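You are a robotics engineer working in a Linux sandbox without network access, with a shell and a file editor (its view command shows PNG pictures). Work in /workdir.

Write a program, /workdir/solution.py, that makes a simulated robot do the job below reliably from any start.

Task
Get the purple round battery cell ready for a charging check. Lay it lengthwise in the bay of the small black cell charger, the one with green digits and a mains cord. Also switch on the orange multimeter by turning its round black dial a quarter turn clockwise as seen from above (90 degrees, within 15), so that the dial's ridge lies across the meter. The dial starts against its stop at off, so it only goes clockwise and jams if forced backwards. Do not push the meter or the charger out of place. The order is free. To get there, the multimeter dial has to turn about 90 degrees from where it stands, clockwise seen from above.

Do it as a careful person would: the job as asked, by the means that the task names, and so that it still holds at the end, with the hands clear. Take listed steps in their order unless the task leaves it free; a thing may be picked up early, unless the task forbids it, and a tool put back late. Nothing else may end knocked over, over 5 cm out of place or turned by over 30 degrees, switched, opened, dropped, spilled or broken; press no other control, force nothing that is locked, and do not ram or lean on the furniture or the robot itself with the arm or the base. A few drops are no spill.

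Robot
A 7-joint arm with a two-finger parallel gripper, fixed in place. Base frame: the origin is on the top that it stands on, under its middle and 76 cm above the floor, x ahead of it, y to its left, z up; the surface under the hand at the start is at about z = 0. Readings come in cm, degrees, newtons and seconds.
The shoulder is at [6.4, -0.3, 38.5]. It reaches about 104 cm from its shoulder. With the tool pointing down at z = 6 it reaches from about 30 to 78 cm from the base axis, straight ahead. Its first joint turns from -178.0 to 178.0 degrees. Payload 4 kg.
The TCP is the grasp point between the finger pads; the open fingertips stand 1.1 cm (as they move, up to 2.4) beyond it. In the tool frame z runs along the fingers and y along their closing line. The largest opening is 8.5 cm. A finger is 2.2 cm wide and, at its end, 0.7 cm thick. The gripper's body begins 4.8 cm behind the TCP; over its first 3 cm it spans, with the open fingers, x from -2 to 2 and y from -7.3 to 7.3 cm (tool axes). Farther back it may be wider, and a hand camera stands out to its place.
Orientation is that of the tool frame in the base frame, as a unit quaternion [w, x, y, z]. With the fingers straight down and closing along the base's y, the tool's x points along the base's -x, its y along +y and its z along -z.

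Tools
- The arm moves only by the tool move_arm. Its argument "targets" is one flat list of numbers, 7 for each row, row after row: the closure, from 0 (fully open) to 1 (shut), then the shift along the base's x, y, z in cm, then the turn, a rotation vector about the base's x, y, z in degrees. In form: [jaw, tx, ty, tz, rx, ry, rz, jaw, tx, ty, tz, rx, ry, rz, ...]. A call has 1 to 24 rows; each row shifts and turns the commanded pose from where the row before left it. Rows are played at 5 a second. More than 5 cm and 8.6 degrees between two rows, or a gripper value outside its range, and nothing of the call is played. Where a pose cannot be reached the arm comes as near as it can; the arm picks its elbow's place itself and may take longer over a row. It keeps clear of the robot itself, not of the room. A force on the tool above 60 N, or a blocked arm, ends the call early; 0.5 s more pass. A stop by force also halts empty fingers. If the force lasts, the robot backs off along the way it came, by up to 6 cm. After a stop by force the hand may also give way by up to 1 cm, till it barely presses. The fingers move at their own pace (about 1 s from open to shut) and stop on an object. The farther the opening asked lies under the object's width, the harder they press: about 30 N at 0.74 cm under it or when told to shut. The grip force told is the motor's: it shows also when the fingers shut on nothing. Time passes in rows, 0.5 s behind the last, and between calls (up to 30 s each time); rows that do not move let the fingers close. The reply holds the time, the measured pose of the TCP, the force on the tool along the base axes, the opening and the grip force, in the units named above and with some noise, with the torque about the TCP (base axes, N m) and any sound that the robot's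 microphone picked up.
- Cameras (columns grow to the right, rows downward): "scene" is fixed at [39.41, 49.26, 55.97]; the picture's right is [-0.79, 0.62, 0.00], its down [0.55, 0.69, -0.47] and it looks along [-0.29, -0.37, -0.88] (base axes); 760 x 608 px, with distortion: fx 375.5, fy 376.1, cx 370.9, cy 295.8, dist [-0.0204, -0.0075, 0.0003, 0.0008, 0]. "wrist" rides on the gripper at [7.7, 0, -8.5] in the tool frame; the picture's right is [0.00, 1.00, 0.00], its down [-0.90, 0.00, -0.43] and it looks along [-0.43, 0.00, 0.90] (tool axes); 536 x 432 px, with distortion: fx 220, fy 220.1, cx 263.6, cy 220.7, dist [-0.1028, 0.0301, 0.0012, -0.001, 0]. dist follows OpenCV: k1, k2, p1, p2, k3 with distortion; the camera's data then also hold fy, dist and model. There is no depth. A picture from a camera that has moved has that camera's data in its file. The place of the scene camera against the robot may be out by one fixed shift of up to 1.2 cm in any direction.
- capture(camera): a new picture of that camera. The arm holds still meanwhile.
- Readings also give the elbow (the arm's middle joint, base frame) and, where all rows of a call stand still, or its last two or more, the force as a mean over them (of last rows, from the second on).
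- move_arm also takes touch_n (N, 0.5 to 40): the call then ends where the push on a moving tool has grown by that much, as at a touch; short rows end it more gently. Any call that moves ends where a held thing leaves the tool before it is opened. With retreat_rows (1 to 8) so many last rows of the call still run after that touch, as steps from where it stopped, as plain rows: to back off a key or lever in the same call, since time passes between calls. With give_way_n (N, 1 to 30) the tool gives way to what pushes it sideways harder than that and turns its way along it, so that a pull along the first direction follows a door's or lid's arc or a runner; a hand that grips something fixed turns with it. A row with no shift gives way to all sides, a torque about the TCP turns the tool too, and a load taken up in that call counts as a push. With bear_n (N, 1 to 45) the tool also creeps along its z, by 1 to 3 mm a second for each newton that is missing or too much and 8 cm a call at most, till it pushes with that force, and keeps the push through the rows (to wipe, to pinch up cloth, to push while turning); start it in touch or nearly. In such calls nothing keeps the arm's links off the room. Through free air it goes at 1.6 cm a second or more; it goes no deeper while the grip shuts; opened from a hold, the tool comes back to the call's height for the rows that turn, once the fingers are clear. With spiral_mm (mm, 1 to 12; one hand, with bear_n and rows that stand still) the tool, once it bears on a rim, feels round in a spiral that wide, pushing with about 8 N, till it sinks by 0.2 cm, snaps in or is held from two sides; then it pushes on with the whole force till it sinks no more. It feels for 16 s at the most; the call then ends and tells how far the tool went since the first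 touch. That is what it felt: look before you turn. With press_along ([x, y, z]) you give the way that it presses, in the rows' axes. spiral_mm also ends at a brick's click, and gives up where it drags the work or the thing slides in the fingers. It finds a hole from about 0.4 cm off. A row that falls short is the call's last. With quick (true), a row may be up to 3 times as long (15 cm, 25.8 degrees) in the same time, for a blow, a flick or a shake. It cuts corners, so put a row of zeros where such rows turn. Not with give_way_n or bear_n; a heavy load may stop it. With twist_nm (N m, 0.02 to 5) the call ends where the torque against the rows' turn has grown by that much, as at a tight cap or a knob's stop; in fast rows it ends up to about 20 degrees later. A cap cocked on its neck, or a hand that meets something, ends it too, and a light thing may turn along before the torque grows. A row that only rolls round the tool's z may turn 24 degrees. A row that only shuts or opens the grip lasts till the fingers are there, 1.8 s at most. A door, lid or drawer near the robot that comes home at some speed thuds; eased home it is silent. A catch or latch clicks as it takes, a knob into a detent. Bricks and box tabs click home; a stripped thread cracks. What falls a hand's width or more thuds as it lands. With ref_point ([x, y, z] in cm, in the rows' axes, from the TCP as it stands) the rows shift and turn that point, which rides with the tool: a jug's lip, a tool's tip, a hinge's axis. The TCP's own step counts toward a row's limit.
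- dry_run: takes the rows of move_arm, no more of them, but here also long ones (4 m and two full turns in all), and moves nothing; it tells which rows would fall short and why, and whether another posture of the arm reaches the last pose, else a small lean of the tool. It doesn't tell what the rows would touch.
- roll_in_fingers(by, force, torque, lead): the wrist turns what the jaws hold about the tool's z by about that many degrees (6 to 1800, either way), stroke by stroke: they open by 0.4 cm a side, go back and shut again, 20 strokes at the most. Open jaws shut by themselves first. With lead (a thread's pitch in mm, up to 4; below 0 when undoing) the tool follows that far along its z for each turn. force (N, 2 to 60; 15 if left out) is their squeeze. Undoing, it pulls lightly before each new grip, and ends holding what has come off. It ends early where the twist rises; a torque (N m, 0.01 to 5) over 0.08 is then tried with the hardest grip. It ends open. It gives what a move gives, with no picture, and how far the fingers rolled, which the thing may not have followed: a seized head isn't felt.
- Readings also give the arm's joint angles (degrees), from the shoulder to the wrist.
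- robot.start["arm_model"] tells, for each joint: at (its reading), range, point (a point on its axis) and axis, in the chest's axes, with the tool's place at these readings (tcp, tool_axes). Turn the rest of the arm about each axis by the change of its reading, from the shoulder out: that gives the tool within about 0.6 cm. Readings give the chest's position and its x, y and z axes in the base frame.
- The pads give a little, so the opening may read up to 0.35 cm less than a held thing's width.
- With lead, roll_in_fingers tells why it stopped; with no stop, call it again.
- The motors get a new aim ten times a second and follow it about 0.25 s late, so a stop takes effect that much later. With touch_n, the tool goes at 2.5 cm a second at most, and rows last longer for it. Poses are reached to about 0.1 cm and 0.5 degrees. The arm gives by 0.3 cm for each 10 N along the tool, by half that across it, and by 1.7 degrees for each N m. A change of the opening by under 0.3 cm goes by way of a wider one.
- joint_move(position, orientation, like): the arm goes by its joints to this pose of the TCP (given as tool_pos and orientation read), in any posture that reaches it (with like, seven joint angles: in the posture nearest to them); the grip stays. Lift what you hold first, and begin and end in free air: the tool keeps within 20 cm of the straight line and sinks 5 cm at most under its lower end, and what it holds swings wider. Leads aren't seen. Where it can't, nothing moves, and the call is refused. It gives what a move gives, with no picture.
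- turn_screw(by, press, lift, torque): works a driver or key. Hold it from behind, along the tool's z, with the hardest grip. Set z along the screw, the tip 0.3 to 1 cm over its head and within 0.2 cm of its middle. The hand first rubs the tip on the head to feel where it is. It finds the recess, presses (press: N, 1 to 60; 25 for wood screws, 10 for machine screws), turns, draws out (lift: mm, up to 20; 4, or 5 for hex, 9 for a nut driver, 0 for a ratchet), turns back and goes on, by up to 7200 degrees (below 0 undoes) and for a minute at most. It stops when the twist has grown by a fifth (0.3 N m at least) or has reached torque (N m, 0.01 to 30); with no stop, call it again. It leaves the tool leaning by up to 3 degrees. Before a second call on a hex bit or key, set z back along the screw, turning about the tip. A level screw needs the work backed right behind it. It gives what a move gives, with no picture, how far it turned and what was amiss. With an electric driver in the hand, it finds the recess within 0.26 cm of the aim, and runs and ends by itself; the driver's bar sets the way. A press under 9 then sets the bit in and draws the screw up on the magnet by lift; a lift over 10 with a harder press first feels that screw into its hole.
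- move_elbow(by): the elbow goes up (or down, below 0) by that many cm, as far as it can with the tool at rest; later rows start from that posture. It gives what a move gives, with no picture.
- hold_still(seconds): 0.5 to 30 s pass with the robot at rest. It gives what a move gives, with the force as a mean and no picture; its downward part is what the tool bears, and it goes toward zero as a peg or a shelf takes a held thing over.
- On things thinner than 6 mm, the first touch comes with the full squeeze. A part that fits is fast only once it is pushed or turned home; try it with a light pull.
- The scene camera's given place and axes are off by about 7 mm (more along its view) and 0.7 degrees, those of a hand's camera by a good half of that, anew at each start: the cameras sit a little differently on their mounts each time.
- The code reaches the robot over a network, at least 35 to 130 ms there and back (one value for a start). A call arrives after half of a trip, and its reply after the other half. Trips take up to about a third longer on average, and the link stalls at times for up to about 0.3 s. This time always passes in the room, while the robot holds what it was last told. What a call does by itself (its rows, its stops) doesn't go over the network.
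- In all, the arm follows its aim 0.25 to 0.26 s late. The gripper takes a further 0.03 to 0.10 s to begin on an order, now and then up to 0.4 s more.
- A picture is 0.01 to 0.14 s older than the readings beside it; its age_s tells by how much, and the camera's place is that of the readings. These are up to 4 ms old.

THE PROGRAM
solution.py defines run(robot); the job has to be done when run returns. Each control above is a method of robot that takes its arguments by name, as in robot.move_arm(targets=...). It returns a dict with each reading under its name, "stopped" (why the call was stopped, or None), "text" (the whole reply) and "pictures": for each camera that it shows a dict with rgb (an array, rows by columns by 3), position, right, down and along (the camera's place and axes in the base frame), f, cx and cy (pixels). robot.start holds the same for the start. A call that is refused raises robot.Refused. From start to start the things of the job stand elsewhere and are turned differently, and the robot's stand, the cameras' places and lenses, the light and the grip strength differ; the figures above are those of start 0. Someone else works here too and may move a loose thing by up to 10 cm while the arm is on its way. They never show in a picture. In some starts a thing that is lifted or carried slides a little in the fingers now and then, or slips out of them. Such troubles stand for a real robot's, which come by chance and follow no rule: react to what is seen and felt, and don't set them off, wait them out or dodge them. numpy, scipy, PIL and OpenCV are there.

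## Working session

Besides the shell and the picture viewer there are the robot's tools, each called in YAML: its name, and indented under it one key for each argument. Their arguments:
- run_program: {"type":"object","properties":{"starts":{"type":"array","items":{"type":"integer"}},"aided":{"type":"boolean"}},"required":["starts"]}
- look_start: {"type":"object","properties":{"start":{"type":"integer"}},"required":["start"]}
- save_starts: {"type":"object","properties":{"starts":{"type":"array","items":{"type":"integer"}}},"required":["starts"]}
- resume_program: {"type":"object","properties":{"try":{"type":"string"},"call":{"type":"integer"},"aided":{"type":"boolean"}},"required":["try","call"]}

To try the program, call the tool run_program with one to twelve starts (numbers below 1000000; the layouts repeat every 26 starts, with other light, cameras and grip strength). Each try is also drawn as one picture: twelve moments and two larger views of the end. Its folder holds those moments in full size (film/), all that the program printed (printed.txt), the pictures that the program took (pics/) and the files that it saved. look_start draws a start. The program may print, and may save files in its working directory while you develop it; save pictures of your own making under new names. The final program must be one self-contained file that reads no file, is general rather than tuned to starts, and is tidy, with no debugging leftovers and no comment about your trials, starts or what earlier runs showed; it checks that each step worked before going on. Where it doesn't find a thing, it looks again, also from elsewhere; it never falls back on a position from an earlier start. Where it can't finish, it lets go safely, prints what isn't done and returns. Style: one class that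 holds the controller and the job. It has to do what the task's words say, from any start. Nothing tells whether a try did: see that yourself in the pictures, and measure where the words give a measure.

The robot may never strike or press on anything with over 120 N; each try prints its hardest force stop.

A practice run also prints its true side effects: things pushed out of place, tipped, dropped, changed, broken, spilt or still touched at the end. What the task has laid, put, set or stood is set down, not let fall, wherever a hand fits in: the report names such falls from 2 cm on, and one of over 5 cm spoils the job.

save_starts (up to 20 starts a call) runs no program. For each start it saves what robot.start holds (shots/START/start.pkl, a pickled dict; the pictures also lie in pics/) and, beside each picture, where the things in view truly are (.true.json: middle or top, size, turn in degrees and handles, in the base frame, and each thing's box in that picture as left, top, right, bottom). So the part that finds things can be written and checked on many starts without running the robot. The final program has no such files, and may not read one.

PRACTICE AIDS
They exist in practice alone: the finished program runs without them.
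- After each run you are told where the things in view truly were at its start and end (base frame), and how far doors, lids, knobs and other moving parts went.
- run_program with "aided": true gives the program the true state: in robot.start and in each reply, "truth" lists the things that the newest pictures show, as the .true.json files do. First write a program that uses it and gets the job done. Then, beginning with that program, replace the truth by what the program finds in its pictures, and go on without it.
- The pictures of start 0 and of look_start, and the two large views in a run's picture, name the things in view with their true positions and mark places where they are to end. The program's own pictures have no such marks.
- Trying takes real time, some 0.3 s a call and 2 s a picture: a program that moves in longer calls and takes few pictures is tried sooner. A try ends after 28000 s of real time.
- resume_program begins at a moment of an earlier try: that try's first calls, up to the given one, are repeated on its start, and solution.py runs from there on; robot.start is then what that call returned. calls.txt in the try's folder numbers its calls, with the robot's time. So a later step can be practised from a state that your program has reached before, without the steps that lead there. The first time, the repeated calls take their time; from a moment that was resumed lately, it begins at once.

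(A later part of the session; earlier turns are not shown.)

run_program:
  starts: [4,5,8,12,16,28]
  aided: true

```text
start 4: the program ran to its end; ended at 37 s after 28 calls; force stops 0; side effects: none; picture: runs/010_start4/film.png
truly, at the start (base frame, cm): round cell middle [49.7, 13.2, 0.9], turned -156.0 degrees; cell charger bay top [29.5, 48.1, 1.0], turned 90.0 degrees; multimeter dial middle [52.9, 6.0, 2.9], turned to -0.0 degrees (shut 0.0, open 180.0); test probe middle [49.0, -15.0, 0.5], turned 180.0 degrees; test probe middle [49.0, -8.0, 0.5], turned -180.0 degrees; toothbrush middle [38.0, -9.0, 0.8], turned 98.0 degrees; test lead plug middle [56.7, 6.0, 2.6], turned 90.0 degrees; tissue scrap middle [45.7, -28.1, 0.2], its own corners [[46.7, -31.4, 0.1], [47.1, -26.7, 0.5], [44.0, -25.7, 0.1], [43.7, -29.3, 0.2]], 100% lying open; test lead plug middle [56.7, 7.7, 2.6], turned 90.0 degrees; multimeter middle [52.0, 6.0, 1.3], turned 90.0 degrees; flux brush middle [33.5, -7.0, 0.5], turned 94.0 degrees; flat screwdriver middle [46.6, -34.4, 0.7], turned 115.0 degrees; bright round cell middle [40.9, -33.6, 2.5], turned 70.0 degrees; card reader case lid middle [40.8, -32.5, 1.5], turned 117.0 degrees; enamel wire middle [42.0, -34.2, 2.2]; paper tissue middle [52.9, -34.5, 0.2], its own corners [[60.1, -39.7, 0.0], [55.7, -27.8, 0.0], [48.3, -26.1, 0.3], [51.0, -41.1, 0.9]], 100% lying open
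truly, at the end (base frame, cm): round cell middle [58.7, 13.2, 0.9], turned -156.0 degrees; cell charger bay top [29.5, 48.1, 1.0], turned 90.0 degrees; multimeter dial middle [52.9, 6.0, 2.9], turned to -0.0 degrees (shut 0.0, open 180.0); cell charger sprung contact middle [29.5, 44.8, 2.0], slid to -0.0 (shut 0.0, open 0.4); cell charger middle [29.5, 46.5, 1.3], turned 0.0 degrees; cell charger plug middle [29.5, 58.8, 7.0], turned 0.0 degrees; third left small parts cabinet drawer middle [39.4, 50.7, 8.9], slid to 0.0 (shut 0.0, open 12.5); cell charger cord middle [29.4, 55.9, 1.3]; bottom left small parts cabinet drawer middle [39.4, 50.7, 2.6], slid to 0.0 (shut 0.0, open 12.5); soldering station cord middle [17.3, 48.7, 0.7]; soldering station plug middle [18.0, 58.8, 7.0], turned 0.0 degrees; soldering heat dial middle [27.7, 33.5, 2.4], turned to -100.0 degrees (shut -100.0, open 100.0); top left small parts cabinet drawer middle [39.4, 50.7, 21.5], slid to 0.0 (shut 0.0, open 12.5); third second small parts cabinet drawer middle [46.3, 50.7, 8.9], slid to 0.0 (shut 0.0, open 12.5); soldering station middle [21.0, 32.0, 4.0], turned 90.0 degrees; bottom second small parts cabinet drawer middle [46.3, 50.7, 2.6], slid to 0.0 (shut 0.0, open 12.5)
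truly, parts that move: multimeter dial turns from 0 (shut) to 180 (open) degrees: -0 at the start, -0 to -0 on the way, -0 at the end; top second small parts cabinet drawer slides from 0 (shut) to 125 (open) mm: 0 at the start, 0 to 0 on the way, 0 at the end; top left small parts cabinet drawer slides from 0 (shut) to 125 (open) mm: 0 at the start, 0 to 0 on the way, 0 at the end; top third small parts cabinet drawer slides from 0 (shut) to 125 (open) mm: 0 at the start, 0 to 0 on the way, 0 at the end; soldering station switch turns from -22 (shut) to 22 (open) degrees: -22 at the start, -22 to -22 on the way, -22 at the end; soldering heat dial turns from -100 (shut) to 100 (open) degrees: -100 at the start, -100 to -100 on the way, -100 at the end; top right small parts cabinet drawer slides from 0 (shut) to 125 (open) mm: 0 at the start, 0 to 0 on the way, 0 at the end; second second small parts cabinet drawer slides from 0 (shut) to 125 (open) mm: 0 at the start, 0 to 0 on the way, 0 at the end
-13.17, 34.04] [-0.1 -0.1  0.1] [  14   32   49   85  -25   74 -142] F [1.1, 0.6, -0.7] T [0.0, -0.02, -0.01] 8.53 0.1 
go [45 15 34] -180 0.0 0.0 -> [44.91, 15.06, 33.93] [-0.2 -0.1 -0. ] [ 24  18   4  97  -1  64 -20] F [0.4, -0.1, -0.6] T [-0.03, 0.0, -0.01] 8.53 0.0 
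go [45.01 14.97 34.04] -180 0.0 0.0 -> [45.01, 14.97, 34.03] [-0.1 -0.1  0.3] [ 22  18   2  97   0  65 -20] F [-0.7, -0.6, 0.7] T [0.01, 0.0, -0.01] 8.53 0.1 
go [38 26 34] -270 0.0 0.0 -> [38.0, 26.03, 34.03] [ 0.3 -0.3 -0.2] [  50   18   14   98   -5   64 -124] F [-0.3, 0.5, 0.4] T [0.01, -0.03, 0.04] 8.53 0.0 
go [48.9 14.  14. ] -270 0.0 0.0 -> [49.05, 13.98, 13.87] [-0.   0.2 -0.2] [ 25  40  10 105 -11  36 -98] F [-0.2, 0.7, 0.8] T [-0.02, -0.03, 0.04] 8.53 0.0 
go [48.9  4.  14. ] -90 0.0 0.0 -> [48.74, 4.01, 14.13] [0.2 0.  0.5] [-20  46 -39 108  42  42  47] F [0.3, 0.1, -0.2] T [-0.01, -0.04, -0.01] 8.53 0.0 
go [46.9  6.   9. ] -180 0.0 0.0 -> [46.87, 6.12, 9.0] [ 0.2  0.2 -0.1] [  1  44 -10 113  17  24 -24] F [-0.8, -0.1, 0.0] T [-0.05, 0.03, 0.0] 8.53 0.1 
go [49.7 13.2 10.9] -156.0 0.0 0.0 -> [49.81, 13.25, 10.82] [-0.1 -0.1  0.2] [  5  46 -18 104  24  34 -14] F [0.0, 0.7, 0.2] T [-0.02, -0.01, 0.0] 3.42 0.0 
go [49.7 13.2  5.9] -156.0 0.0 0.0 -> [49.61, 13.31, 5.97] [-0.   0.1 -0.5] [  7  52 -15 104  26  28 -16] F [-0.7, -0.3, 0.5] T [0.03, -0.02, 0.0] 3.42 0.0 
go [56.2 13.2 10.9] -156.0 0.0 0.0 -> [56.13, 13.13, 11.02] [-0.   0.1  0. ] [  3  51 -20  91  23  42  -9] F [0.3, -0.9, 0.1] T [0.01, 0.01, 0.05] 3.42 0.1 
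go [56.2 13.2 10.9] -336.0 0.0 0.0 -> [56.22, 13.07, 10.7] [-0.   0.1  0. ] [  30   52   27   92  -30   44 -146] F [-0.1, 0.7, -0.6] T [-0.02, 0.01, 0.03] 3.42 0.0 
go [58.7 13.2  5.9] -336.0 0.0 0.0 -> [58.67, 13.08, 5.95] [-0.   0.2  0.1] [  28   58   25   86  -32   43 -145] F [0.9, -0.2, -0.1] T [-0.03, 0.02, 0.0] 3.42 0.0 
go [58.7 13.2 10.9] -336.0 0.0 0.0 -> [58.78, 13.21, 11.08] [ 0.  -0.1  0.1] [  30   53   28   86  -30   48 -147] F [-0.1, -0.8, -0.1] T [-0.02, 0.0, -0.03] 3.42 0.0 
go [38.  26.1 14. ] -270 0.0 0.0 -> [37.91, 26.03, 13.79] [ 0.1 -0.4 -0.2] [  47   37   11  113  -13   30 -117] F [0.0, 0.8, -0.2] T [0.0, -0.03, -0.03] 3.42 0.2 
go [29.5 38.1 13. ] -270 0.0 10 -> [29.39, 38.07, 12.72] [-0.1  0.4 -0.3] [  80   41   22  112  -14   26 -141] F [0.0, 0.6, -0.2] T [0.01, 0.01, -0.01] 3.42 0.0 
go [28.5 48.1  9. ] -270 0.0 10 -> [28.73, 48.32, 8.96] [-0.3  0.   0.2] [  84   53   22   93  -14   34 -148] F [0.5, -0.2, 0.0] T [-0.02, 0.0, 0.0] 3.42 0.0

start 5: the program ran to its end; ended at 43 s after 28 calls; force stops 0; side effects: none; picture: runs/010_start5/film.png
truly, at the start (base frame, cm): round cell middle [42.6, 18.0, 0.9], turned -4.0 degrees; cell charger bay top [29.5, 53.1, 1.0], turned 90.0 degrees; multimeter dial middle [52.9, 11.0, 2.9], turned to -0.0 degrees (shut 0.0, open 180.0); top left small parts cabinet drawer middle [39.4, 55.7, 21.5], slid to 0.0 (shut 0.0, open 12.5); second left small parts cabinet drawer middle [39.4, 55.7, 15.2], slid to 0.0 (shut 0.0, open 12.5); soldering station plug middle [18.0, 63.8, 7.0], turned 0.0 degrees; top second small parts cabinet drawer middle [46.3, 55.7, 21.5], slid to 0.0 (shut 0.0, open 12.5); cell charger plug middle [29.5, 63.8, 7.0], turned 0.0 degrees; third left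 small parts cabinet drawer middle [39.4, 55.7, 8.9], slid to 0.0 (shut 0.0, open 12.5); soldering station middle [21.0, 37.0, 4.0], turned 90.0 degrees; cell charger sprung contact middle [29.5, 49.8, 2.0], slid to -0.0 (shut 0.0, open 0.4); second second small parts cabinet drawer middle [46.3, 55.7, 15.2], slid to 0.0 (shut 0.0, open 12.5); soldering station cord middle [17.3, 53.7, 0.7]; cell charger middle [29.5, 51.5, 1.3], turned 0.0 degrees; soldering heat dial middle [27.7, 38.5, 2.4], turned to -100.0 degrees (shut -100.0, open 100.0); cell charger cord middle [29.4, 60.9, 1.3]
truly, at the end (base frame, cm): round cell middle [42.6, 18.0, 0.9], turned -4.0 degrees; cell charger bay top [29.5, 53.1, 1.0], turned 90.0 degrees; multimeter dial middle [52.9, 11.0, 2.9], turned to -0.0 degrees (shut 0.0, open 180.0); cell charger sprung contact middle [29.5, 49.8, 2.0], slid to -0.0 (shut 0.0, open 0.4); cell charger middle [29.5, 51.5, 1.3], turned 0.0 degrees; cell charger plug middle [29.5, 63.8, 7.0], turned 0.0 degrees; cell charger cord middle [29.4, 60.9, 1.3]; third left small parts cabinet drawer middle [39.4, 55.7, 8.9], slid to 0.0 (shut 0.0, open 12.5); second left small parts cabinet drawer middle [39.4, 55.7, 15.2], slid to 0.0 (shut 0.0, open 12.5); bottom left small parts cabinet drawer middle [39.4, 55.7, 2.6], slid to 0.0 (shut 0.0, open 12.5); soldering station cord middle [17.3, 53.7, 0.7]; soldering station plug middle [18.0, 63.8, 7.0], turned 0.0 degrees; soldering heat dial middle [27.7, 38.5, 2.4], turned to -100.0 degrees (shut -100.0, open 100.0); top left small parts cabinet drawer middle [39.4, 55.7, 21.5], slid to 0.0 (shut 0.0, open 12.5); third second small parts cabinet drawer middle [46.3, 55.7, 8.9], slid to 0.0 (shut 0.0, open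 12.5); spare phone battery middle [46.3, 55.9, 7.7], turned -180.0 degrees
truly, parts that move: multimeter dial turns from 0 (shut) to 180 (open) degrees: -0 at the start, -0 to -0 on the way, -0 at the end; top left small parts cabinet drawer slides from 0 (shut) to 125 (open) mm: 0 at the start, 0 to 0 on the way, 0 at the end; second left small parts cabinet drawer slides from 0 (shut) to 125 (open) mm: 0 at the start, 0 to 0 on the way, 0 at the end; top second small parts cabinet drawer slides from 0 (shut) to 125 (open) mm: 0 at the start, 0 to 0 on the way, 0 at the end; third left small parts cabinet drawer slides from 0 (shut) to 125 (open) mm: 0 at the start, 0 to 0 on the way, 0 at the end; cell charger sprung contact slides from 0 (shut) to 4 (open) mm: -0 at the start, -0 to -0 on the way, -0 at the end; second second small parts cabinet drawer slides from 0 (shut) to 125 (open) mm: 0 at the start, 0 to 0 on the way, 0 at the end; soldering heat dial turns from -100 (shut) to 100 (open) degrees: -100 at the start, -100 to -100 on the way, -100 at the end
75 34.  ] 0.0 0.0 0.0 -> [21.86, 49.63, 34.13] [0.1 0.  0. ] [ 72  32   0  76   0  73 108] F [-0.8, 0.1, -0.7] T [-0.02, -0.03, -0.01] 8.55 0.1 
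go [45 15 34] -180 0.0 0.0 -> [45.0, 15.01, 33.54] [0.1 0.1 0.1] [ 55  23  48  98 -18  67  -2] F [0.6, 0.5, -0.7] T [0.02, -0.02, -0.02] 8.55 0.1 
go [45.   14.98 34.02] -180 0.0 0.0 -> [45.02, 14.98, 34.02] [ 0.3 -0.1 -0. ] [ 21  18   0  97   0  64 -20] F [1.2, -0.4, 0.2] T [-0.02, -0.02, 0.0] 8.55 0.1 
go [38 26 34] -270 0.0 0.0 -> [37.98, 26.0, 34.07] [ 0.2  0.1 -0. ] [  48   18   13   98   -4   65 -124] F [-1.2, 0.3, 0.0] T [0.01, -0.05, 0.0] 8.55 0.1 
go [48.9 19.  14. ] -270 0.0 0.0 -> [48.86, 18.98, 13.6] [ 0.1  0.1 -0. ] [  30   42   10  102  -12   38 -103] F [0.1, 0.1, 0.8] T [0.0, 0.01, -0.01] 8.55 0.0 
go [48.9  9.  14. ] -90 0.0 0.0 -> [48.85, 9.13, 14.31] [0.2 0.  0.1] [-14  46 -39 106  41  43  41] F [-0.1, -1.1, -0.7] T [0.04, -0.03, 0.02] 8.55 0.0 
go [46.9 11.   9. ] -180 0.0 0.0 -> [46.91, 11.12, 9.14] [-0.1 -0.  -0. ] [  7  45 -11 111  19  26 -32] F [0.1, -0.1, 0.1] T [0.01, 0.04, -0.02] 8.55 0.1 
go [42.6 18.  10.9] -4.0 0.0 0.0 -> [42.52, 17.85, 10.88] [-0.1 -0.1  0.1] [ -8  55 -52 113  63  47  93] F [-1.2, -0.5, 0.1] T [0.03, 0.0, 0.0] 3.34 0.1 
go [42.6 18.   5.9] -4.0 0.0 0.0 -> [42.58, 17.98, 5.82] [-0.1  0.  -0. ] [ -4  60 -46 113  70  42  88] F [-0.6, 0.2, -0.6] T [-0.05, -0.01, -0.01] 3.34 0.1 
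go [42.6 18.  10.9] -4.0 0.0 0.0 -> [42.66, 18.01, 11.07] [-0.1 -0.2  0.1] [ -7  55 -52 113  63  46  94] F [0.3, 0.7, 0.6] T [0.0, 0.04, -0.02] 3.34 0.0 
go [42.6 18.  10.9] -184.0 0.0 0.0 -> [42.68, 18.07, 10.75] [-0.2 -0.1 -0.4] [ 20  42 -10 114  15  26 -45] F [0.1, 0.3, -0.8] T [0.04, 0.01, -0.01] 3.34 0.0 
go [42.6 18.   5.9] -184.0 0.0 0.0 -> [42.51, 17.99, 6.01] [-0.2  0.  -0.1] [ 21  48  -7 114  16  19 -46] F [-1.0, -0.6, -0.1] T [0.02, 0.03, 0.0] 3.34 0.1 
go [42.6 18.  10.9] -184.0 0.0 0.0 -> [42.71, 17.95, 10.94] [ 0.2 -0.1  0.4] [ 19  41 -10 114  15  26 -43] F [-0.1, 0.7, -0.6] T [0.01, 0.02, -0.05] 3.34 0.1 
go [38.  31.1 14. ] -270 0.0 0.0 -> [37.89, 31.1, 13.82] [-0.1  0.1 -0.3] [  54   40   15  106  -17   35 -119] F [-0.1, 0.7, 0.2] T [-0.03, 0.01, 0.02] 3.34 0.0 
go [29.5 43.1 13. ] -270 0.0 10 -> [29.41, 43.15, 12.99] [-0.2 -0.2 -0.1] [  84   45   25  102  -15   32 -143] F [1.2, 0.7, -0.8] T [0.01, 0.07, 0.02] 3.34 0.1 
go [28.5 53.1  9. ] -270 0.0 10 -> [28.45, 53.09, 9.11] [-0.1  0.  -0. ] [  85   56   24   83  -16   41 -150] F [-0.1, 0.2, -0.4] T [-0.01, 0.01, -0.01] 3.34 0.1

start 8: the program ran to its end; ended at 40 s after 28 calls; force stops 0; side effects: none; picture: runs/010_start8/film.png
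truly, at the start (base frame, cm): round cell middle [63.4, 20.3, 0.9], turned -73.0 degrees; cell charger bay top [29.5, 48.1, 1.0], turned 90.0 degrees; multimeter dial middle [52.9, 6.0, 2.9], turned to -0.0 degrees (shut 0.0, open 180.0); top second small parts cabinet drawer middle [46.3, 50.7, 21.5], slid to 0.0 (shut 0.0, open 12.5); top left small parts cabinet drawer middle [39.4, 50.7, 21.5], slid to 0.0 (shut 0.0, open 12.5); top third small parts cabinet drawer middle [53.3, 50.7, 21.5], slid to 0.0 (shut 0.0, open 12.5); second second small parts cabinet drawer middle [46.3, 50.7, 15.2], slid to 0.0 (shut 0.0, open 12.5); second left small parts cabinet drawer middle [39.4, 50.7, 15.2], slid to 0.0 (shut 0.0, open 12.5); second third small parts cabinet drawer middle [53.3, 50.7, 15.2], slid to 0.0 (shut 0.0, open 12.5); top right small parts cabinet drawer middle [60.2, 50.7, 21.5], slid to 0.0 (shut 0.0, open 12.5); spare port board middle [53.3, 50.9, 13.9], turned 90.0 degrees; third second small parts cabinet drawer middle [46.3, 50.7, 8.9], slid to 0.0 (shut 0.0, open 12.5); third left small parts cabinet drawer middle [39.4, 50.7, 8.9], slid to 0.0 (shut 0.0, open 12.5); second right small parts cabinet drawer middle [60.2, 50.7, 15.2], slid to 0.0 (shut 0.0, open 12.5); spare phone battery middle [46.3, 50.9, 7.7], turned -180.0 degrees; third third small parts cabinet drawer middle [53.3, 50.7, 8.9], slid to 0.0 (shut 0.0, open 12.5)
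truly, at the end (base frame, cm): round cell middle [63.4, 20.3, 0.9], turned -73.0 degrees; cell charger bay top [29.5, 48.1, 1.0], turned 90.0 degrees; multimeter dial middle [52.9, 6.0, 2.9], turned to -0.0 degrees (shut 0.0, open 180.0); cell charger sprung contact middle [29.5, 44.8, 2.0], slid to -0.0 (shut 0.0, open 0.4); cell charger middle [29.5, 46.5, 1.3], turned 0.0 degrees; cell charger plug middle [29.5, 58.8, 7.0], turned 0.0 degrees; third left small parts cabinet drawer middle [39.4, 50.7, 8.9], slid to 0.0 (shut 0.0, open 12.5); cell charger cord middle [29.4, 55.9, 1.3]; bottom left small parts cabinet drawer middle [39.4, 50.7, 2.6], slid to 0.0 (shut 0.0, open 12.5); second left small parts cabinet drawer middle [39.4, 50.7, 15.2], slid to 0.0 (shut 0.0, open 12.5); soldering station cord middle [17.3, 48.7, 0.7]; soldering station plug middle [18.0, 58.8, 7.0], turned 0.0 degrees; soldering heat dial middle [27.7, 33.5, 2.4], turned to -100.0 degrees (shut -100.0, open 100.0); top left small parts cabinet drawer middle [39.4, 50.7, 21.5], slid to 0.0 (shut 0.0, open 12.5); third second small parts cabinet drawer middle [46.3, 50.7, 8.9], slid to 0.0 (shut 0.0, open 12.5); spare phone battery middle [46.3, 50.9, 7.7], turned -180.0 degrees
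truly, parts that move: multimeter dial turns from 0 (shut) to 180 (open) degrees: -0 at the start, -0 to -0 on the way, -0 at the end; top second small parts cabinet drawer slides from 0 (shut) to 125 (open) mm: 0 at the start, 0 to 0 on the way, 0 at the end; top left small parts cabinet drawer slides from 0 (shut) to 125 (open) mm: 0 at the start, 0 to 0 on the way, 0 at the end; top third small parts cabinet drawer slides from 0 (shut) to 125 (open) mm: 0 at the start, 0 to 0 on the way, 0 at the end; second second small parts cabinet drawer slides from 0 (shut) to 125 (open) mm: 0 at the start, 0 to 0 on the way, 0 at the end; second left small parts cabinet drawer slides from 0 (shut) to 125 (open) mm: 0 at the start, 0 to 0 on the way, 0 at the end; second third small parts cabinet drawer slides from 0 (shut) to 125 (open) mm: 0 at the start, 0 to 0 on the way, 0 at the end; top right small parts cabinet drawer slides from 0 (shut) to 125 (open) mm: 0 at the start, 0 to 0 on the way, 0 at the end
 [43.96 33.61 34.  ] 0.0 0.0 0.0 -> [44.06, 33.66, 34.05] [ 0.1 -0.1  0. ] [ 34  30 -11  78   6  72 134] F [0.4, 0.1, 0.1] T [-0.01, 0.03, 0.02] 8.52 0.0 
go [45 15 34] -180 0.0 0.0 -> [44.96, 14.91, 34.03] [ 0.3  0.  -0.2] [ 44  20  31  98 -11  66 -10] F [0.4, -0.2, 0.1] T [0.01, 0.02, 0.0] 8.52 0.1 
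go [45.01 15.01 33.95] -180 0.0 0.0 -> [45.06, 14.94, 33.98] [ 0.1  0.  -0. ] [ 20  19   0  97   0  65 -21] F [-0.5, 0.5, 0.1] T [0.0, 0.02, -0.01] 8.52 0.0 
go [38 26 34] -270 0.0 0.0 -> [37.8, 25.95, 33.99] [ 0.1  0.2 -0.2] [  48   18   12   98   -4   65 -125] F [-0.5, -0.7, -0.7] T [-0.02, 0.0, -0.05] 8.52 0.1 
go [48.9 14.  14. ] -270 0.0 0.0 -> [49.11, 13.95, 13.87] [ 0.  -0.2  0.2] [ 25  40  10 105 -12  36 -97] F [-1.1, 0.9, 1.6] T [0.04, -0.04, 0.0] 8.52 0.1 
go [48.9  4.  14. ] -90 0.0 0.0 -> [48.89, 4.21, 14.33] [ 0.2 -0.3  0.2] [-20  45 -39 108  42  42  47] F [0.8, 0.6, -0.1] T [-0.02, 0.04, 0.02] 8.52 0.1 
go [46.9  6.   9. ] -180 0.0 0.0 -> [46.71, 5.98, 9.0] [ 0.2  0.1 -0.2] [  1  44 -10 113  17  24 -24] F [1.0, 0.1, -0.2] T [-0.05, 0.05, 0.03] 8.52 0.0 
go [63.4 20.3 10.9] -73.0 0.0 0.0 -> [63.35, 20.35, 11.02] [-0.1 -0.1 -0. ] [  2  65 -40  68  41  61  63] F [-0.2, -0.6, 0.5] T [0.0, 0.0, 0.01] 3.45 0.0 
go [63.4 20.3  5.9] -73.0 0.0 0.0 -> [63.42, 20.16, 5.88] [-0.1 -0.1 -0.2] [  2  70 -39  68  44  57  61] F [0.7, -0.6, -0.2] T [0.0, -0.01, 0.02] 3.45 0.0 
go [63.4 20.3 10.9] -73.0 0.0 0.0 -> [63.25, 20.28, 10.85] [0.2 0.  0.3] [  2  65 -40  68  42  61  62] F [0.4, 1.1, -1.2] T [-0.02, -0.02, 0.02] 3.45 0.0 
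go [63.4 20.3 10.9] -253.0 0.0 0.0 -> [63.61, 20.45, 10.9] [-0.1 -0.3 -0.2] [ 20  58   1  68  -1  53 -92] F [0.1, 0.2, -0.1] T [0.04, -0.01, 0.03] 3.45 0.0 
go [63.4 20.3  5.9] -253.0 0.0 0.0 -> [63.39, 20.11, 5.77] [ 0.2  0.  -0.2] [ 20  63   1  69  -1  48 -91] F [0.3, 0.1, 1.2] T [0.0, 0.0, 0.01] 3.45 0.1 
go [63.4 20.3 10.9] -253.0 0.0 0.0 -> [63.52, 20.2, 11.08] [-0.2  0.3  0.4] [ 19  58   0  68   0  54 -92] F [-0.5, -0.5, -1.7] T [0.03, 0.0, 0.02] 3.45 0.2 
go [38.  26.1 14. ] -270 0.0 0.0 -> [37.58, 26.44, 13.84] [ 0.2 -0.4  0.2] [  44   37    6  113   -7   30 -124] F [-0.3, 0.2, 0.7] T [0.01, 0.01, 0.0] 3.45 0.0 
go [29.5 38.1 13. ] -270 0.0 10 -> [29.89, 38.21, 13.18] [-0.3  0.3 -0.4] [  76   40   18  111   -6   26 -148] F [0.3, 0.9, -0.3] T [-0.05, -0.04, -0.01] 3.45 0.1 
go [28.5 48.1  9. ] -270 0.0 10 -> [28.66, 47.91, 8.88] [0.1 0.  0.1] [  80   52   17   94   -8   32 -154] F [0.1, -0.4, -0.1] T [-0.02, -0.01, -0.01] 3.45 0.0

start 12: the program ran to its end; ended at 42 s after 28 calls; force stops 0; side effects: none; picture: runs/010_start12/film.png
truly, at the start (base frame, cm): round cell middle [50.4, 13.1, 0.9], turned 48.0 degrees; cell charger bay top [29.5, 63.1, 1.0], turned 90.0 degrees; multimeter dial middle [52.9, 21.0, 2.9], turned to -0.0 degrees (shut 0.0, open 180.0); test lead plug middle [56.7, 22.7, 2.6], turned 90.0 degrees; multimeter middle [52.0, 21.0, 1.3], turned 90.0 degrees; test lead plug middle [56.7, 21.0, 2.6], turned 90.0 degrees; soldering iron middle [25.0, 26.4, 2.5], turned -90.0 degrees; soldering iron stand middle [25.0, 25.0, 1.9], turned -90.0 degrees; soldering iron cord middle [33.4, 40.5, 0.5]; flux brush middle [33.5, 8.0, 0.5], turned 94.0 degrees; test probe middle [49.0, 7.0, 0.5], turned -180.0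 degrees; toothbrush middle [38.0, 6.0, 0.8], turned 98.0 degrees; alcohol spray middle [19.0, 5.0, 11.2], turned 90.0 degrees; soldering station switch middle [28.0, 43.6, 1.5], turned to -22.0 degrees (shut -22.0, open 22.0); soldering heat dial middle [27.7, 48.5, 2.4], turned to -100.0 degrees (shut -100.0, open 100.0); test probe middle [49.0, 0.0, 0.5], turned 180.0 degrees
truly, at the end (base frame, cm): round cell middle [50.4, 13.1, 0.9], turned 48.0 degrees; cell charger bay top [29.5, 63.1, 1.0], turned 90.0 degrees; multimeter dial middle [52.9, 21.0, 2.9], turned to -0.0 degrees (shut 0.0, open 180.0); cell charger sprung contact middle [29.5, 59.8, 2.0], slid to -0.0 (shut 0.0, open 0.4); cell charger middle [29.5, 61.5, 1.3], turned 0.0 degrees; cell charger plug middle [29.5, 73.8, 7.0], turned 0.0 degrees; cell charger cord middle [29.4, 70.9, 1.3]; third left small parts cabinet drawer middle [39.3, 65.7, 8.9], slid to 0.0 (shut 0.0, open 12.5); bottom left small parts cabinet drawer middle [39.3, 65.7, 2.6], slid to 0.0 (shut 0.0, open 12.5); soldering station cord middle [17.3, 63.7, 0.7]; soldering station plug middle [18.0, 73.8, 7.0], turned 0.0 degrees; soldering heat dial middle [27.7, 48.5, 2.4], turned to -100.0 degrees (shut -100.0, open 100.0); top left small parts cabinet drawer middle [39.3, 65.7, 21.5], slid to 0.0 (shut 0.0, open 12.5); third second small parts cabinet drawer middle [46.3, 65.7, 8.9], slid to 0.0 (shut 0.0, open 12.5); soldering station middle [21.0, 47.0, 4.0], turned 90.0 degrees; bottom second small parts cabinet drawer middle [46.3, 65.7, 2.6], slid to 0.0 (shut 0.0, open 12.5)
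truly, parts that move: multimeter dial turns from 0 (shut) to 180 (open) degrees: -0 at the start, -0 to -0 on the way, -0 at the end; soldering station switch turns from -22 (shut) to 22 (open) degrees: -22 at the start, -22 to -22 on the way, -22 at the end; soldering heat dial turns from -100 (shut) to 100 (open) degrees: -100 at the start, -100 to -100 on the way, -100 at the end; alcohol spray trigger turns from 0 (shut) to 20 (open) degrees: -0 at the start, -0 to -0 on the way, -0 at the end; top left small parts cabinet drawer slides from 0 (shut) to 125 (open) mm: 0 at the start, 0 to 0 on the way, 0 at the end; cell charger sprung contact slides from 0 (shut) to 4 (open) mm: -0 at the start, -0 to -0 on the way, -0 at the end; second left small parts cabinet drawer slides from 0 (shut) to 125 (open) mm: 0 at the start, 0 to 0 on the way, 0 at the end; top second small parts cabinet drawer slides from 0 (shut) to 125 (open) mm: 0 at the start, 0 to 0 on the way, 0 at the end
.75, 33.99] [0.1 0.  0.1] [ 16  23 -26  93  11  66 135] F [0.1, -0.1, 0.6] T [0.02, -0.03, -0.04] 8.5 0.0 
go [45 15 34] -180 0.0 0.0 -> [45.02, 15.12, 34.04] [ 0.2  0.2 -0.1] [ 30  19  13  97  -5  65 -16] F [-0.6, 0.2, -0.4] T [-0.01, 0.02, -0.04] 8.5 0.0 
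go [44.99 15.01 34.01] -180 0.0 0.0 -> [44.98, 15.02, 33.99] [-0.2 -0.2 -0. ] [ 21  18   0  97   0  64 -21] F [1.7, -0.6, 0.3] T [0.01, -0.01, 0.01] 8.5 0.0 
go [38 26 34] -270 0.0 0.0 -> [37.97, 26.04, 33.97] [ 0.  0. -0.] [  49   18   13   98   -4   64 -125] F [-0.3, -0.9, 0.3] T [-0.02, -0.03, -0.01] 8.5 0.0 
go [48.9 29.  14. ] -270 0.0 0.0 -> [49.04, 28.98, 13.97] [-0.   0.2 -0. ] [  40   46   10   91  -11   44 -115] F [0.6, 0.0, -1.0] T [0.02, -0.02, -0.03] 8.5 0.1 
go [48.9 19.  14. ] -90 0.0 0.0 -> [48.75, 19.09, 13.96] [-0.   0.2  0.2] [  0  48 -38 100  40  46  32] F [1.1, -0.8, -0.2] T [0.03, -0.01, 0.01] 8.5 0.1 
go [46.9 21.   9. ] -180 0.0 0.0 -> [46.95, 20.99, 9.07] [-0.1  0.2 -0.2] [ 19  48 -12 103  17  31 -42] F [-0.2, 0.2, -0.2] T [0.01, 0.0, 0.01] 8.5 0.1 
go [50.4 13.1 10.9] -312.0 0.0 0.0 -> [50.38, 13.21, 10.96] [-0.3  0.   0.3] [  30   46   21  104  -26   35 -125] F [-0.6, 0.4, -0.2] T [0.01, -0.01, -0.04] 3.48 0.1 
go [50.4 13.1  5.9] -312.0 0.0 0.0 -> [50.38, 13.1, 5.91] [ 0.  -0.1  0. ] [  28   52   18  104  -29   29 -123] F [0.5, 0.2, -0.2] T [-0.01, 0.01, 0.01] 3.48 0.0 
go [50.4 13.1 10.9] -312.0 0.0 0.0 -> [50.3, 13.06, 10.91] [ 0.1 -0.2 -0.1] [  30   46   21  104  -27   35 -124] F [0.6, 0.0, -0.1] T [0.01, -0.01, 0.01] 3.48 0.0 
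go [50.4 13.1 10.9] -132.0 0.0 0.0 -> [50.37, 13.12, 10.98] [-0.  -0.3  0.2] [  0  48 -25 103  32  36   4] F [0.1, -0.7, 0.7] T [-0.03, -0.01, -0.04] 3.48 0.0 
go [50.4 13.1  5.9] -132.0 0.0 0.0 -> [50.41, 13.12, 5.83] [ 0.   0.  -0.1] [  3  53 -20 103  34  30   2] F [0.5, 0.1, -0.1] T [-0.01, 0.05, -0.02] 3.48 0.0 
go [50.4 13.1 10.9] -132.0 0.0 0.0 -> [50.42, 13.07, 10.97] [ 0.1 -0.2 -0.1] [  0  48 -25 103  32  37   4] F [0.2, 0.2, 0.3] T [-0.04, 0.03, -0.03] 3.48 0.0 
go [38.  41.1 14. ] -270 0.0 0.0 -> [38.0, 41.2, 13.98] [ 0.3 -0.2  0.1] [  60   46   14   91  -14   44 -130] F [0.0, -0.8, 0.2] T [-0.03, -0.02, -0.05] 3.48 0.1 
go [29.5 53.1 13. ] -270 0.0 10 -> [29.55, 52.96, 12.85] [-0.1  0.1 -0.3] [  83   53   22   82  -12   45 -152] F [0.3, -0.3, -0.7] T [0.01, 0.06, -0.03] 3.48 0.1 
go [28.5 63.1  9. ] -270 0.0 10 -> [28.45, 63.05, 9.09] [-0.4 -0.3  0.2] [  84   67   23   55  -13   58 -158] F [0.6, 0.4, 0.0] T [-0.02, 0.07, -0.01] 3.48 0.1

start 16: the program ran to its end; ended at 45 s after 28 calls; force stops 0; side effects: none; picture: runs/010_start16/film.png
truly, at the start (base frame, cm): round cell middle [62.7, 26.7, 0.9], turned 87.0 degrees; cell charger bay top [29.5, 53.1, 1.0], turned 90.0 degrees; multimeter dial middle [52.9, 11.0, 2.9], turned to -0.0 degrees (shut 0.0, open 180.0); top left small parts cabinet drawer middle [39.4, 55.7, 21.5], slid to 0.0 (shut 0.0, open 12.5); top second small parts cabinet drawer middle [46.3, 55.7, 21.5], slid to 0.0 (shut 0.0, open 12.5); second left small parts cabinet drawer middle [39.4, 55.7, 15.2], slid to 0.0 (shut 0.0, open 12.5); second second small parts cabinet drawer middle [46.3, 55.7, 15.2], slid to 0.0 (shut 0.0, open 12.5); top third small parts cabinet drawer middle [53.3, 55.7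, 21.5], slid to 0.0 (shut 0.0, open 12.5); soldering heat dial middle [27.7, 38.5, 2.4], turned to -100.0 degrees (shut -100.0, open 100.0); soldering station middle [21.0, 37.0, 4.0], turned 90.0 degrees; soldering station switch middle [28.0, 33.6, 1.5], turned to -22.0 degrees (shut -22.0, open 22.0); soldering iron cord middle [33.5, 30.5, 0.5]; third left small parts cabinet drawer middle [39.4, 55.7, 8.9], slid to 0.0 (shut 0.0, open 12.5); second third small parts cabinet drawer middle [53.3, 55.7, 15.2], slid to 0.0 (shut 0.0, open 12.5); third second small parts cabinet drawer middle [46.3, 55.7, 8.9], slid to 0.0 (shut 0.0, open 12.5); soldering iron middle [25.0, 16.4, 2.5], turned -90.0 degrees
truly, at the end (base frame, cm): round cell middle [60.3, 31.5, 0.9], turned 85.0 degrees; cell charger bay top [29.5, 53.1, 1.0], turned 90.0 degrees; multimeter dial middle [52.9, 11.0, 2.9], turned to -0.0 degrees (shut 0.0, open 180.0); cell charger sprung contact middle [29.5, 49.7, 2.0], slid to -0.0 (shut 0.0, open 0.4); cell charger middle [29.5, 51.5, 1.3], turned 0.0 degrees; cell charger plug middle [29.5, 63.8, 7.0], turned 0.0 degrees; cell charger cord middle [29.4, 60.9, 1.3]; third left small parts cabinet drawer middle [39.4, 55.7, 8.9], slid to 0.0 (shut 0.0, open 12.5); bottom left small parts cabinet drawer middle [39.4, 55.7, 2.6], slid to 0.0 (shut 0.0, open 12.5); second left small parts cabinet drawer middle [39.4, 55.7, 15.2], slid to 0.0 (shut 0.0, open 12.5); soldering station cord middle [17.3, 53.7, 0.7]; soldering station plug middle [18.0, 63.8, 7.0], turned 0.0 degrees; soldering heat dial middle [27.7, 38.5, 2.4], turned to -100.0 degrees (shut -100.0, open 100.0); top left small parts cabinet drawer middle [39.4, 55.7, 21.5], slid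 to 0.0 (shut 0.0, open 12.5); third second small parts cabinet drawer middle [46.3, 55.7, 8.9], slid to 0.0 (shut 0.0, open 12.5); spare phone battery middle [46.3, 55.9, 7.7], turned 180.0 degrees
truly, parts that move: multimeter dial turns from 0 (shut) to 180 (open) degrees: -0 at the start, -0 to -0 on the way, -0 at the end; top left small parts cabinet drawer slides from 0 (shut) to 125 (open) mm: 0 at the start, 0 to 0 on the way, 0 at the end; top second small parts cabinet drawer slides from 0 (shut) to 125 (open) mm: 0 at the start, 0 to 0 on the way, 0 at the end; second left small parts cabinet drawer slides from 0 (shut) to 125 (open) mm: 0 at the start, 0 to 0 on the way, 0 at the end; second second small parts cabinet drawer slides from 0 (shut) to 125 (open) mm: 0 at the start, 0 to 0 on the way, 0 at the end; top third small parts cabinet drawer slides from 0 (shut) to 125 (open) mm: 0 at the start, 0 to 0 on the way, 0 at the end; soldering heat dial turns from -100 (shut) to 100 (open) degrees: -100 at the start, -100 to -100 on the way, -100 at the end; soldering station switch turns from -22 (shut) to 22 (open) degrees: -22 at the start, -22 to -22 on the way, -22 at the end
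0 -> [33.65, 33.92, 34.02] [0. 0. 0.] [ 45  21  -8  93   3  66 126] F [-0.1, 1.1, 0.0] T [-0.01, -0.03, 0.03] 8.53 0.0 
go [45 15 34] -180 0.0 0.0 -> [44.95, 15.09, 34.05] [ 0.  -0.1 -0.2] [ 46  20  34  98 -12  66  -9] F [0.0, -0.3, 0.3] T [-0.02, 0.01, 0.0] 8.53 0.0 
go [44.99 14.97 34.01] -180 0.0 0.0 -> [44.98, 14.99, 34.03] [-0.3 -0.  -0.1] [ 22  18   1  97   0  65 -21] F [-0.2, -0.2, 0.1] T [-0.01, 0.01, -0.01] 8.53 0.1 
go [38 26 34] -270 0.0 0.0 -> [38.05, 26.0, 34.01] [ 0.2 -0.2  0.2] [  49   18   14   98   -5   64 -124] F [0.4, 0.4, 0.5] T [-0.01, 0.05, 0.03] 8.53 0.1 
go [48.9 19.  14. ] -270 0.0 0.0 -> [48.95, 19.06, 14.01] [0.2 0.3 0.2] [  30   42   10  101  -11   38 -104] F [0.4, 0.3, -1.2] T [0.03, 0.02, -0.03] 8.53 0.1 
go [48.9  9.  14. ] -90 0.0 0.0 -> [48.89, 8.92, 13.97] [0.2 0.1 0.1] [-13  46 -38 106  41  42  42] F [0.1, -0.6, 0.3] T [-0.01, 0.0, 0.01] 8.53 0.0 
go [46.9 11.   9. ] -180 0.0 0.0 -> [46.85, 10.92, 9.06] [ 0.2  0.2 -0.2] [  7  45 -11 111  18  26 -31] F [0.1, 0.7, 0.8] T [-0.04, 0.02, 0.0] 8.53 0.0 
go [62.7 26.7 10.9] -273.0 0.0 0.0 -> [62.64, 26.7, 10.92] [-0.4  0.3  0.4] [  31   61   13   64  -14   58 -110] F [0.6, -0.6, -0.5] T [0.01, 0.0, -0.03] 3.39 0.0 
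go [62.7 26.7  5.9] -273.0 0.0 0.0 -> [62.75, 26.58, 5.91] [ 0.2  0.1 -0.4] [  31   65   13   64  -15   52 -109] F [0.2, -0.1, 0.1] T [-0.03, 0.02, -0.01] 3.39 0.1 
go [60.3 31.5 10.9] -273.0 0.0 0.0 -> [60.3, 31.53, 11.0] [-0.  -0.5  0.1] [  37   60   14   64  -14   57 -114] F [1.0, -1.0, -0.7] T [0.0, -0.04, 0.03] 3.39 0.0 
go [60.3 31.5 10.9] -93.0 0.0 0.0 -> [60.33, 31.56, 10.96] [-0.2  0.   0.1] [ 19  64 -27  62  28  60  41] F [0.1, 0.0, 0.5] T [0.0, 0.0, -0.02] 3.39 0.0 
go [60.3 31.5  5.9] -93.0 0.0 0.0 -> [60.33, 31.51, 5.84] [ 0.2 -0.4 -0.1] [ 19  68 -25  63  29  54  40] F [-0.4, 0.2, 0.6] T [-0.01, 0.01, -0.01] 3.39 0.1 
go [60.3 31.5 10.9] -93.0 0.0 0.0 -> [60.18, 31.45, 10.92] [-0.1  0.2 -0.1] [ 18  64 -28  62  29  60  40] F [-0.1, 0.1, -0.5] T [-0.01, -0.01, -0.03] 3.39 0.0 
go [38.  31.1 14. ] -270 0.0 0.0 -> [38.12, 31.04, 13.94] [ 0.1 -0.1 -0.3] [  56   40   18  106  -20   36 -116] F [-0.3, -0.5, -0.3] T [0.02, 0.03, -0.02] 3.39 0.0 
go [29.5 43.1 13. ] -270 0.0 10 -> [29.42, 43.06, 13.01] [-0.   0.1  0.2] [  85   45   27  103  -19   32 -140] F [-0.6, -0.7, -0.3] T [0.02, 0.03, 0.01] 3.39 0.0 
go [28.5 53.1  9. ] -270 0.0 10 -> [28.63, 53.12, 8.83] [-0.1  0.2  0.2] [  87   58   28   83  -21   42 -146] F [-0.5, 0.2, 0.0] T [-0.02, -0.02, 0.0] 3.39 0.0

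start 28: the program ran to its end; ended at 44 s after 28 calls; force stops 0; side effects: none; picture: runs/010_start28/film.png
truly, at the start (base frame, cm): round cell middle [49.2, 15.4, 0.9], turned 21.0 degrees; cell charger bay top [29.5, 48.1, 1.0], turned 90.0 degrees; multimeter dial middle [52.9, 6.0, 2.9], turned to -0.0 degrees (shut 0.0, open 180.0); top left small parts cabinet drawer middle [39.4, 50.7, 21.5], slid to 0.0 (shut 0.0, open 12.5); second left small parts cabinet drawer middle [39.4, 50.7, 15.2], slid to 0.0 (shut 0.0, open 12.5); top second small parts cabinet drawer middle [46.3, 50.7, 21.5], slid to 0.0 (shut 0.0, open 12.5); third left small parts cabinet drawer middle [39.4, 50.7, 8.9], slid to 0.0 (shut 0.0, open 12.5); soldering station plug middle [18.0, 58.8, 7.0], turned 0.0 degrees; cell charger plug middle [29.5, 58.8, 7.0], turned 0.0 degrees; top third small parts cabinet drawer middle [53.3, 50.7, 21.5], slid to 0.0 (shut 0.0, open 12.5); soldering station middle [21.0, 32.0, 4.0], turned 90.0 degrees; cell charger sprung contact middle [29.5, 44.8, 2.0], slid to -0.0 (shut 0.0, open 0.4); cell charger middle [29.5, 46.5, 1.3], turned 0.0 degrees; soldering heat dial middle [27.7, 33.5, 2.4], turned to -100.0 degrees (shut -100.0, open 100.0); soldering station cord middle [17.3, 48.7, 0.7]; cell charger cord middle [29.4, 55.9, 1.3]
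truly, at the end (base frame, cm): round cell middle [54.4, 15.9, 0.9], turned 21.0 degrees; cell charger bay top [29.5, 48.1, 1.0], turned 90.0 degrees; multimeter dial middle [52.9, 6.0, 2.9], turned to -0.0 degrees (shut 0.0, open 180.0); cell charger sprung contact middle [29.5, 44.8, 2.0], slid to -0.0 (shut 0.0, open 0.4); cell charger middle [29.5, 46.5, 1.3], turned 0.0 degrees; cell charger plug middle [29.5, 58.8, 7.0], turned 0.0 degrees; cell charger cord middle [29.4, 55.9, 1.3]; third left small parts cabinet drawer middle [39.4, 50.7, 8.9], slid to 0.0 (shut 0.0, open 12.5); bottom left small parts cabinet drawer middle [39.4, 50.7, 2.6], slid to 0.0 (shut 0.0, open 12.5); soldering station cord middle [17.3, 48.7, 0.7]; soldering station plug middle [18.0, 58.8, 7.0], turned 0.0 degrees; soldering heat dial middle [27.7, 33.5, 2.4], turned to -100.0 degrees (shut -100.0, open 100.0); third second small parts cabinet drawer middle [46.3, 50.7, 8.9], slid to 0.0 (shut 0.0, open 12.5); soldering station middle [21.0, 32.0, 4.0], turned 90.0 degrees; bottom second small parts cabinet drawer middle [46.3, 50.7, 2.6], slid to 0.0 (shut 0.0, open 12.5); soldering iron cord middle [33.4, 25.5, 0.5]
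truly, parts that move: multimeter dial turns from 0 (shut) to 180 (open) degrees: -0 at the start, -0 to -0 on the way, -0 at the end; top left small parts cabinet drawer slides from 0 (shut) to 125 (open) mm: 0 at the start, 0 to 0 on the way, 0 at the end; second left small parts cabinet drawer slides from 0 (shut) to 125 (open) mm: 0 at the start, 0 to 0 on the way, 0 at the end; top second small parts cabinet drawer slides from 0 (shut) to 125 (open) mm: 0 at the start, 0 to 0 on the way, 0 at the end; third left small parts cabinet drawer slides from 0 (shut) to 125 (open) mm: 0 at the start, 0 to 0 on the way, 0 at the end; top third small parts cabinet drawer slides from 0 (shut) to 125 (open) mm: 0 at the start, 0 to 0 on the way, 0 at the end; cell charger sprung contact slides from 0 (shut) to 4 (open) mm: -0 at the start, -0 to -0 on the way, -0 at the end; soldering heat dial turns from -100 (shut) to 100 (open) degrees: -100 at the start, -100 to -100 on the way, -100 at the end
0.0 0.0 -> [22.92, 44.72, 33.99] [0. 0. 0.] [ 70  26   2  85  -1  69 112] F [0.3, -0.4, 0.2] T [-0.01, 0.02, -0.04] 8.52 0.0 
go [45 15 34] -180 0.0 0.0 -> [44.99, 14.96, 34.01] [-0.1 -0.  -0.5] [ 55  22  48  98 -18  68  -3] F [0.5, 0.4, -0.5] T [-0.01, 0.02, 0.03] 8.52 0.0 
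go [45.03 14.97 34.  ] -180 0.0 0.0 -> [44.99, 15.04, 33.98] [-0.1 -0.   0.3] [ 21  19  -1  97   0  65 -21] F [0.7, 0.1, -0.4] T [-0.03, -0.01, 0.0] 8.52 0.1 
go [38 26 34] -270 0.0 0.0 -> [38.02, 25.9, 34.0] [ 0.2 -0.3 -0.2] [  48   18   12   98   -4   64 -125] F [0.5, 0.0, 0.7] T [0.01, 0.02, 0.01] 8.52 0.0 
go [48.9 14.  14. ] -270 0.0 0.0 -> [48.83, 13.97, 14.03] [-0.1  0.2  0.2] [ 25  40  10 105 -11  36 -98] F [0.3, 0.2, -0.1] T [0.0, -0.01, 0.01] 8.52 0.1 
go [48.9  4.  14. ] -90 0.0 0.0 -> [48.93, 4.18, 14.03] [0.2 0.  0.2] [-20  46 -38 108  42  42  47] F [-0.1, -0.1, 0.5] T [-0.02, 0.01, 0.01] 8.52 0.1 
go [46.9  6.   9. ] -180 0.0 0.0 -> [46.8, 5.94, 8.99] [ 0.1  0.1 -0.5] [  1  44 -10 113  18  24 -25] F [-0.7, -0.2, -0.3] T [0.01, -0.02, -0.06] 8.52 0.1 
go [49.2 15.4 10.9] -339.0 0.0 0.0 -> [49.27, 15.39, 11.03] [-0.2 -0.2  0.1] [  40   47   31  105  -37   38 -146] F [0.0, -0.7, -0.9] T [0.01, -0.02, 0.01] 3.38 0.1 
go [49.2 15.4  5.9] -339.0 0.0 0.0 -> [49.26, 15.34, 5.87] [0.2 0.3 0.2] [  36   53   26  105  -42   33 -142] F [0.5, 0.0, 0.5] T [-0.01, 0.01, -0.01] 3.38 0.1 
go [54.4 15.9 10.9] -339.0 0.0 0.0 -> [54.31, 15.96, 10.85] [-0.3 -0.2  0.2] [  38   52   32   94  -36   45 -148] F [-0.3, 0.6, -0.5] T [-0.01, 0.01, 0.0] 3.38 0.1 
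go [54.4 15.9 10.9] -159.0 0.0 0.0 -> [54.28, 15.93, 10.9] [-0.2 -0.   0.1] [ 10  49 -14  93  16  40 -11] F [-0.2, -0.1, -0.1] T [-0.01, 0.01, 0.02] 3.38 0.2 
go [54.4 15.9  5.9] -159.0 0.0 0.0 -> [54.39, 15.88, 5.88] [-0.3 -0.1 -0. ] [ 11  55 -12  93  18  34 -12] F [0.3, -0.3, -0.3] T [0.02, 0.0, 0.02] 3.38 0.0 
go [54.4 15.9 10.9] -159.0 0.0 0.0 -> [54.41, 15.88, 10.91] [ 0.4 -0.1 -0. ] [ 10  49 -14  93  16  39 -10] F [0.3, 0.0, 0.1] T [0.02, 0.0, -0.01] 3.38 0.1 
go [38.  26.1 14. ] -270 0.0 0.0 -> [38.0, 26.11, 14.09] [ 0.   0.  -0.3] [  52   38   18  113  -21   32 -110] F [-0.4, 0.4, 1.1] T [-0.01, -0.06, 0.03] 3.38 0.0 
go [29.5 38.1 13. ] -270 0.0 10 -> [29.63, 38.03, 12.95] [ 0.2  0.  -0.1] [  83   42   28  112  -21   26 -134] F [-0.8, -0.1, -0.2] T [0.0, 0.02, 0.02] 3.38 0.0 
go [28.5 48.1  9. ] -270 0.0 10 -> [28.48, 48.15, 9.07] [-0.4 -0.2  0.4] [  87   53   27   94  -21   35 -143] F [0.4, -1.1, 0.1] T [-0.02, 0.05, 0.03] 3.38 0.1
```

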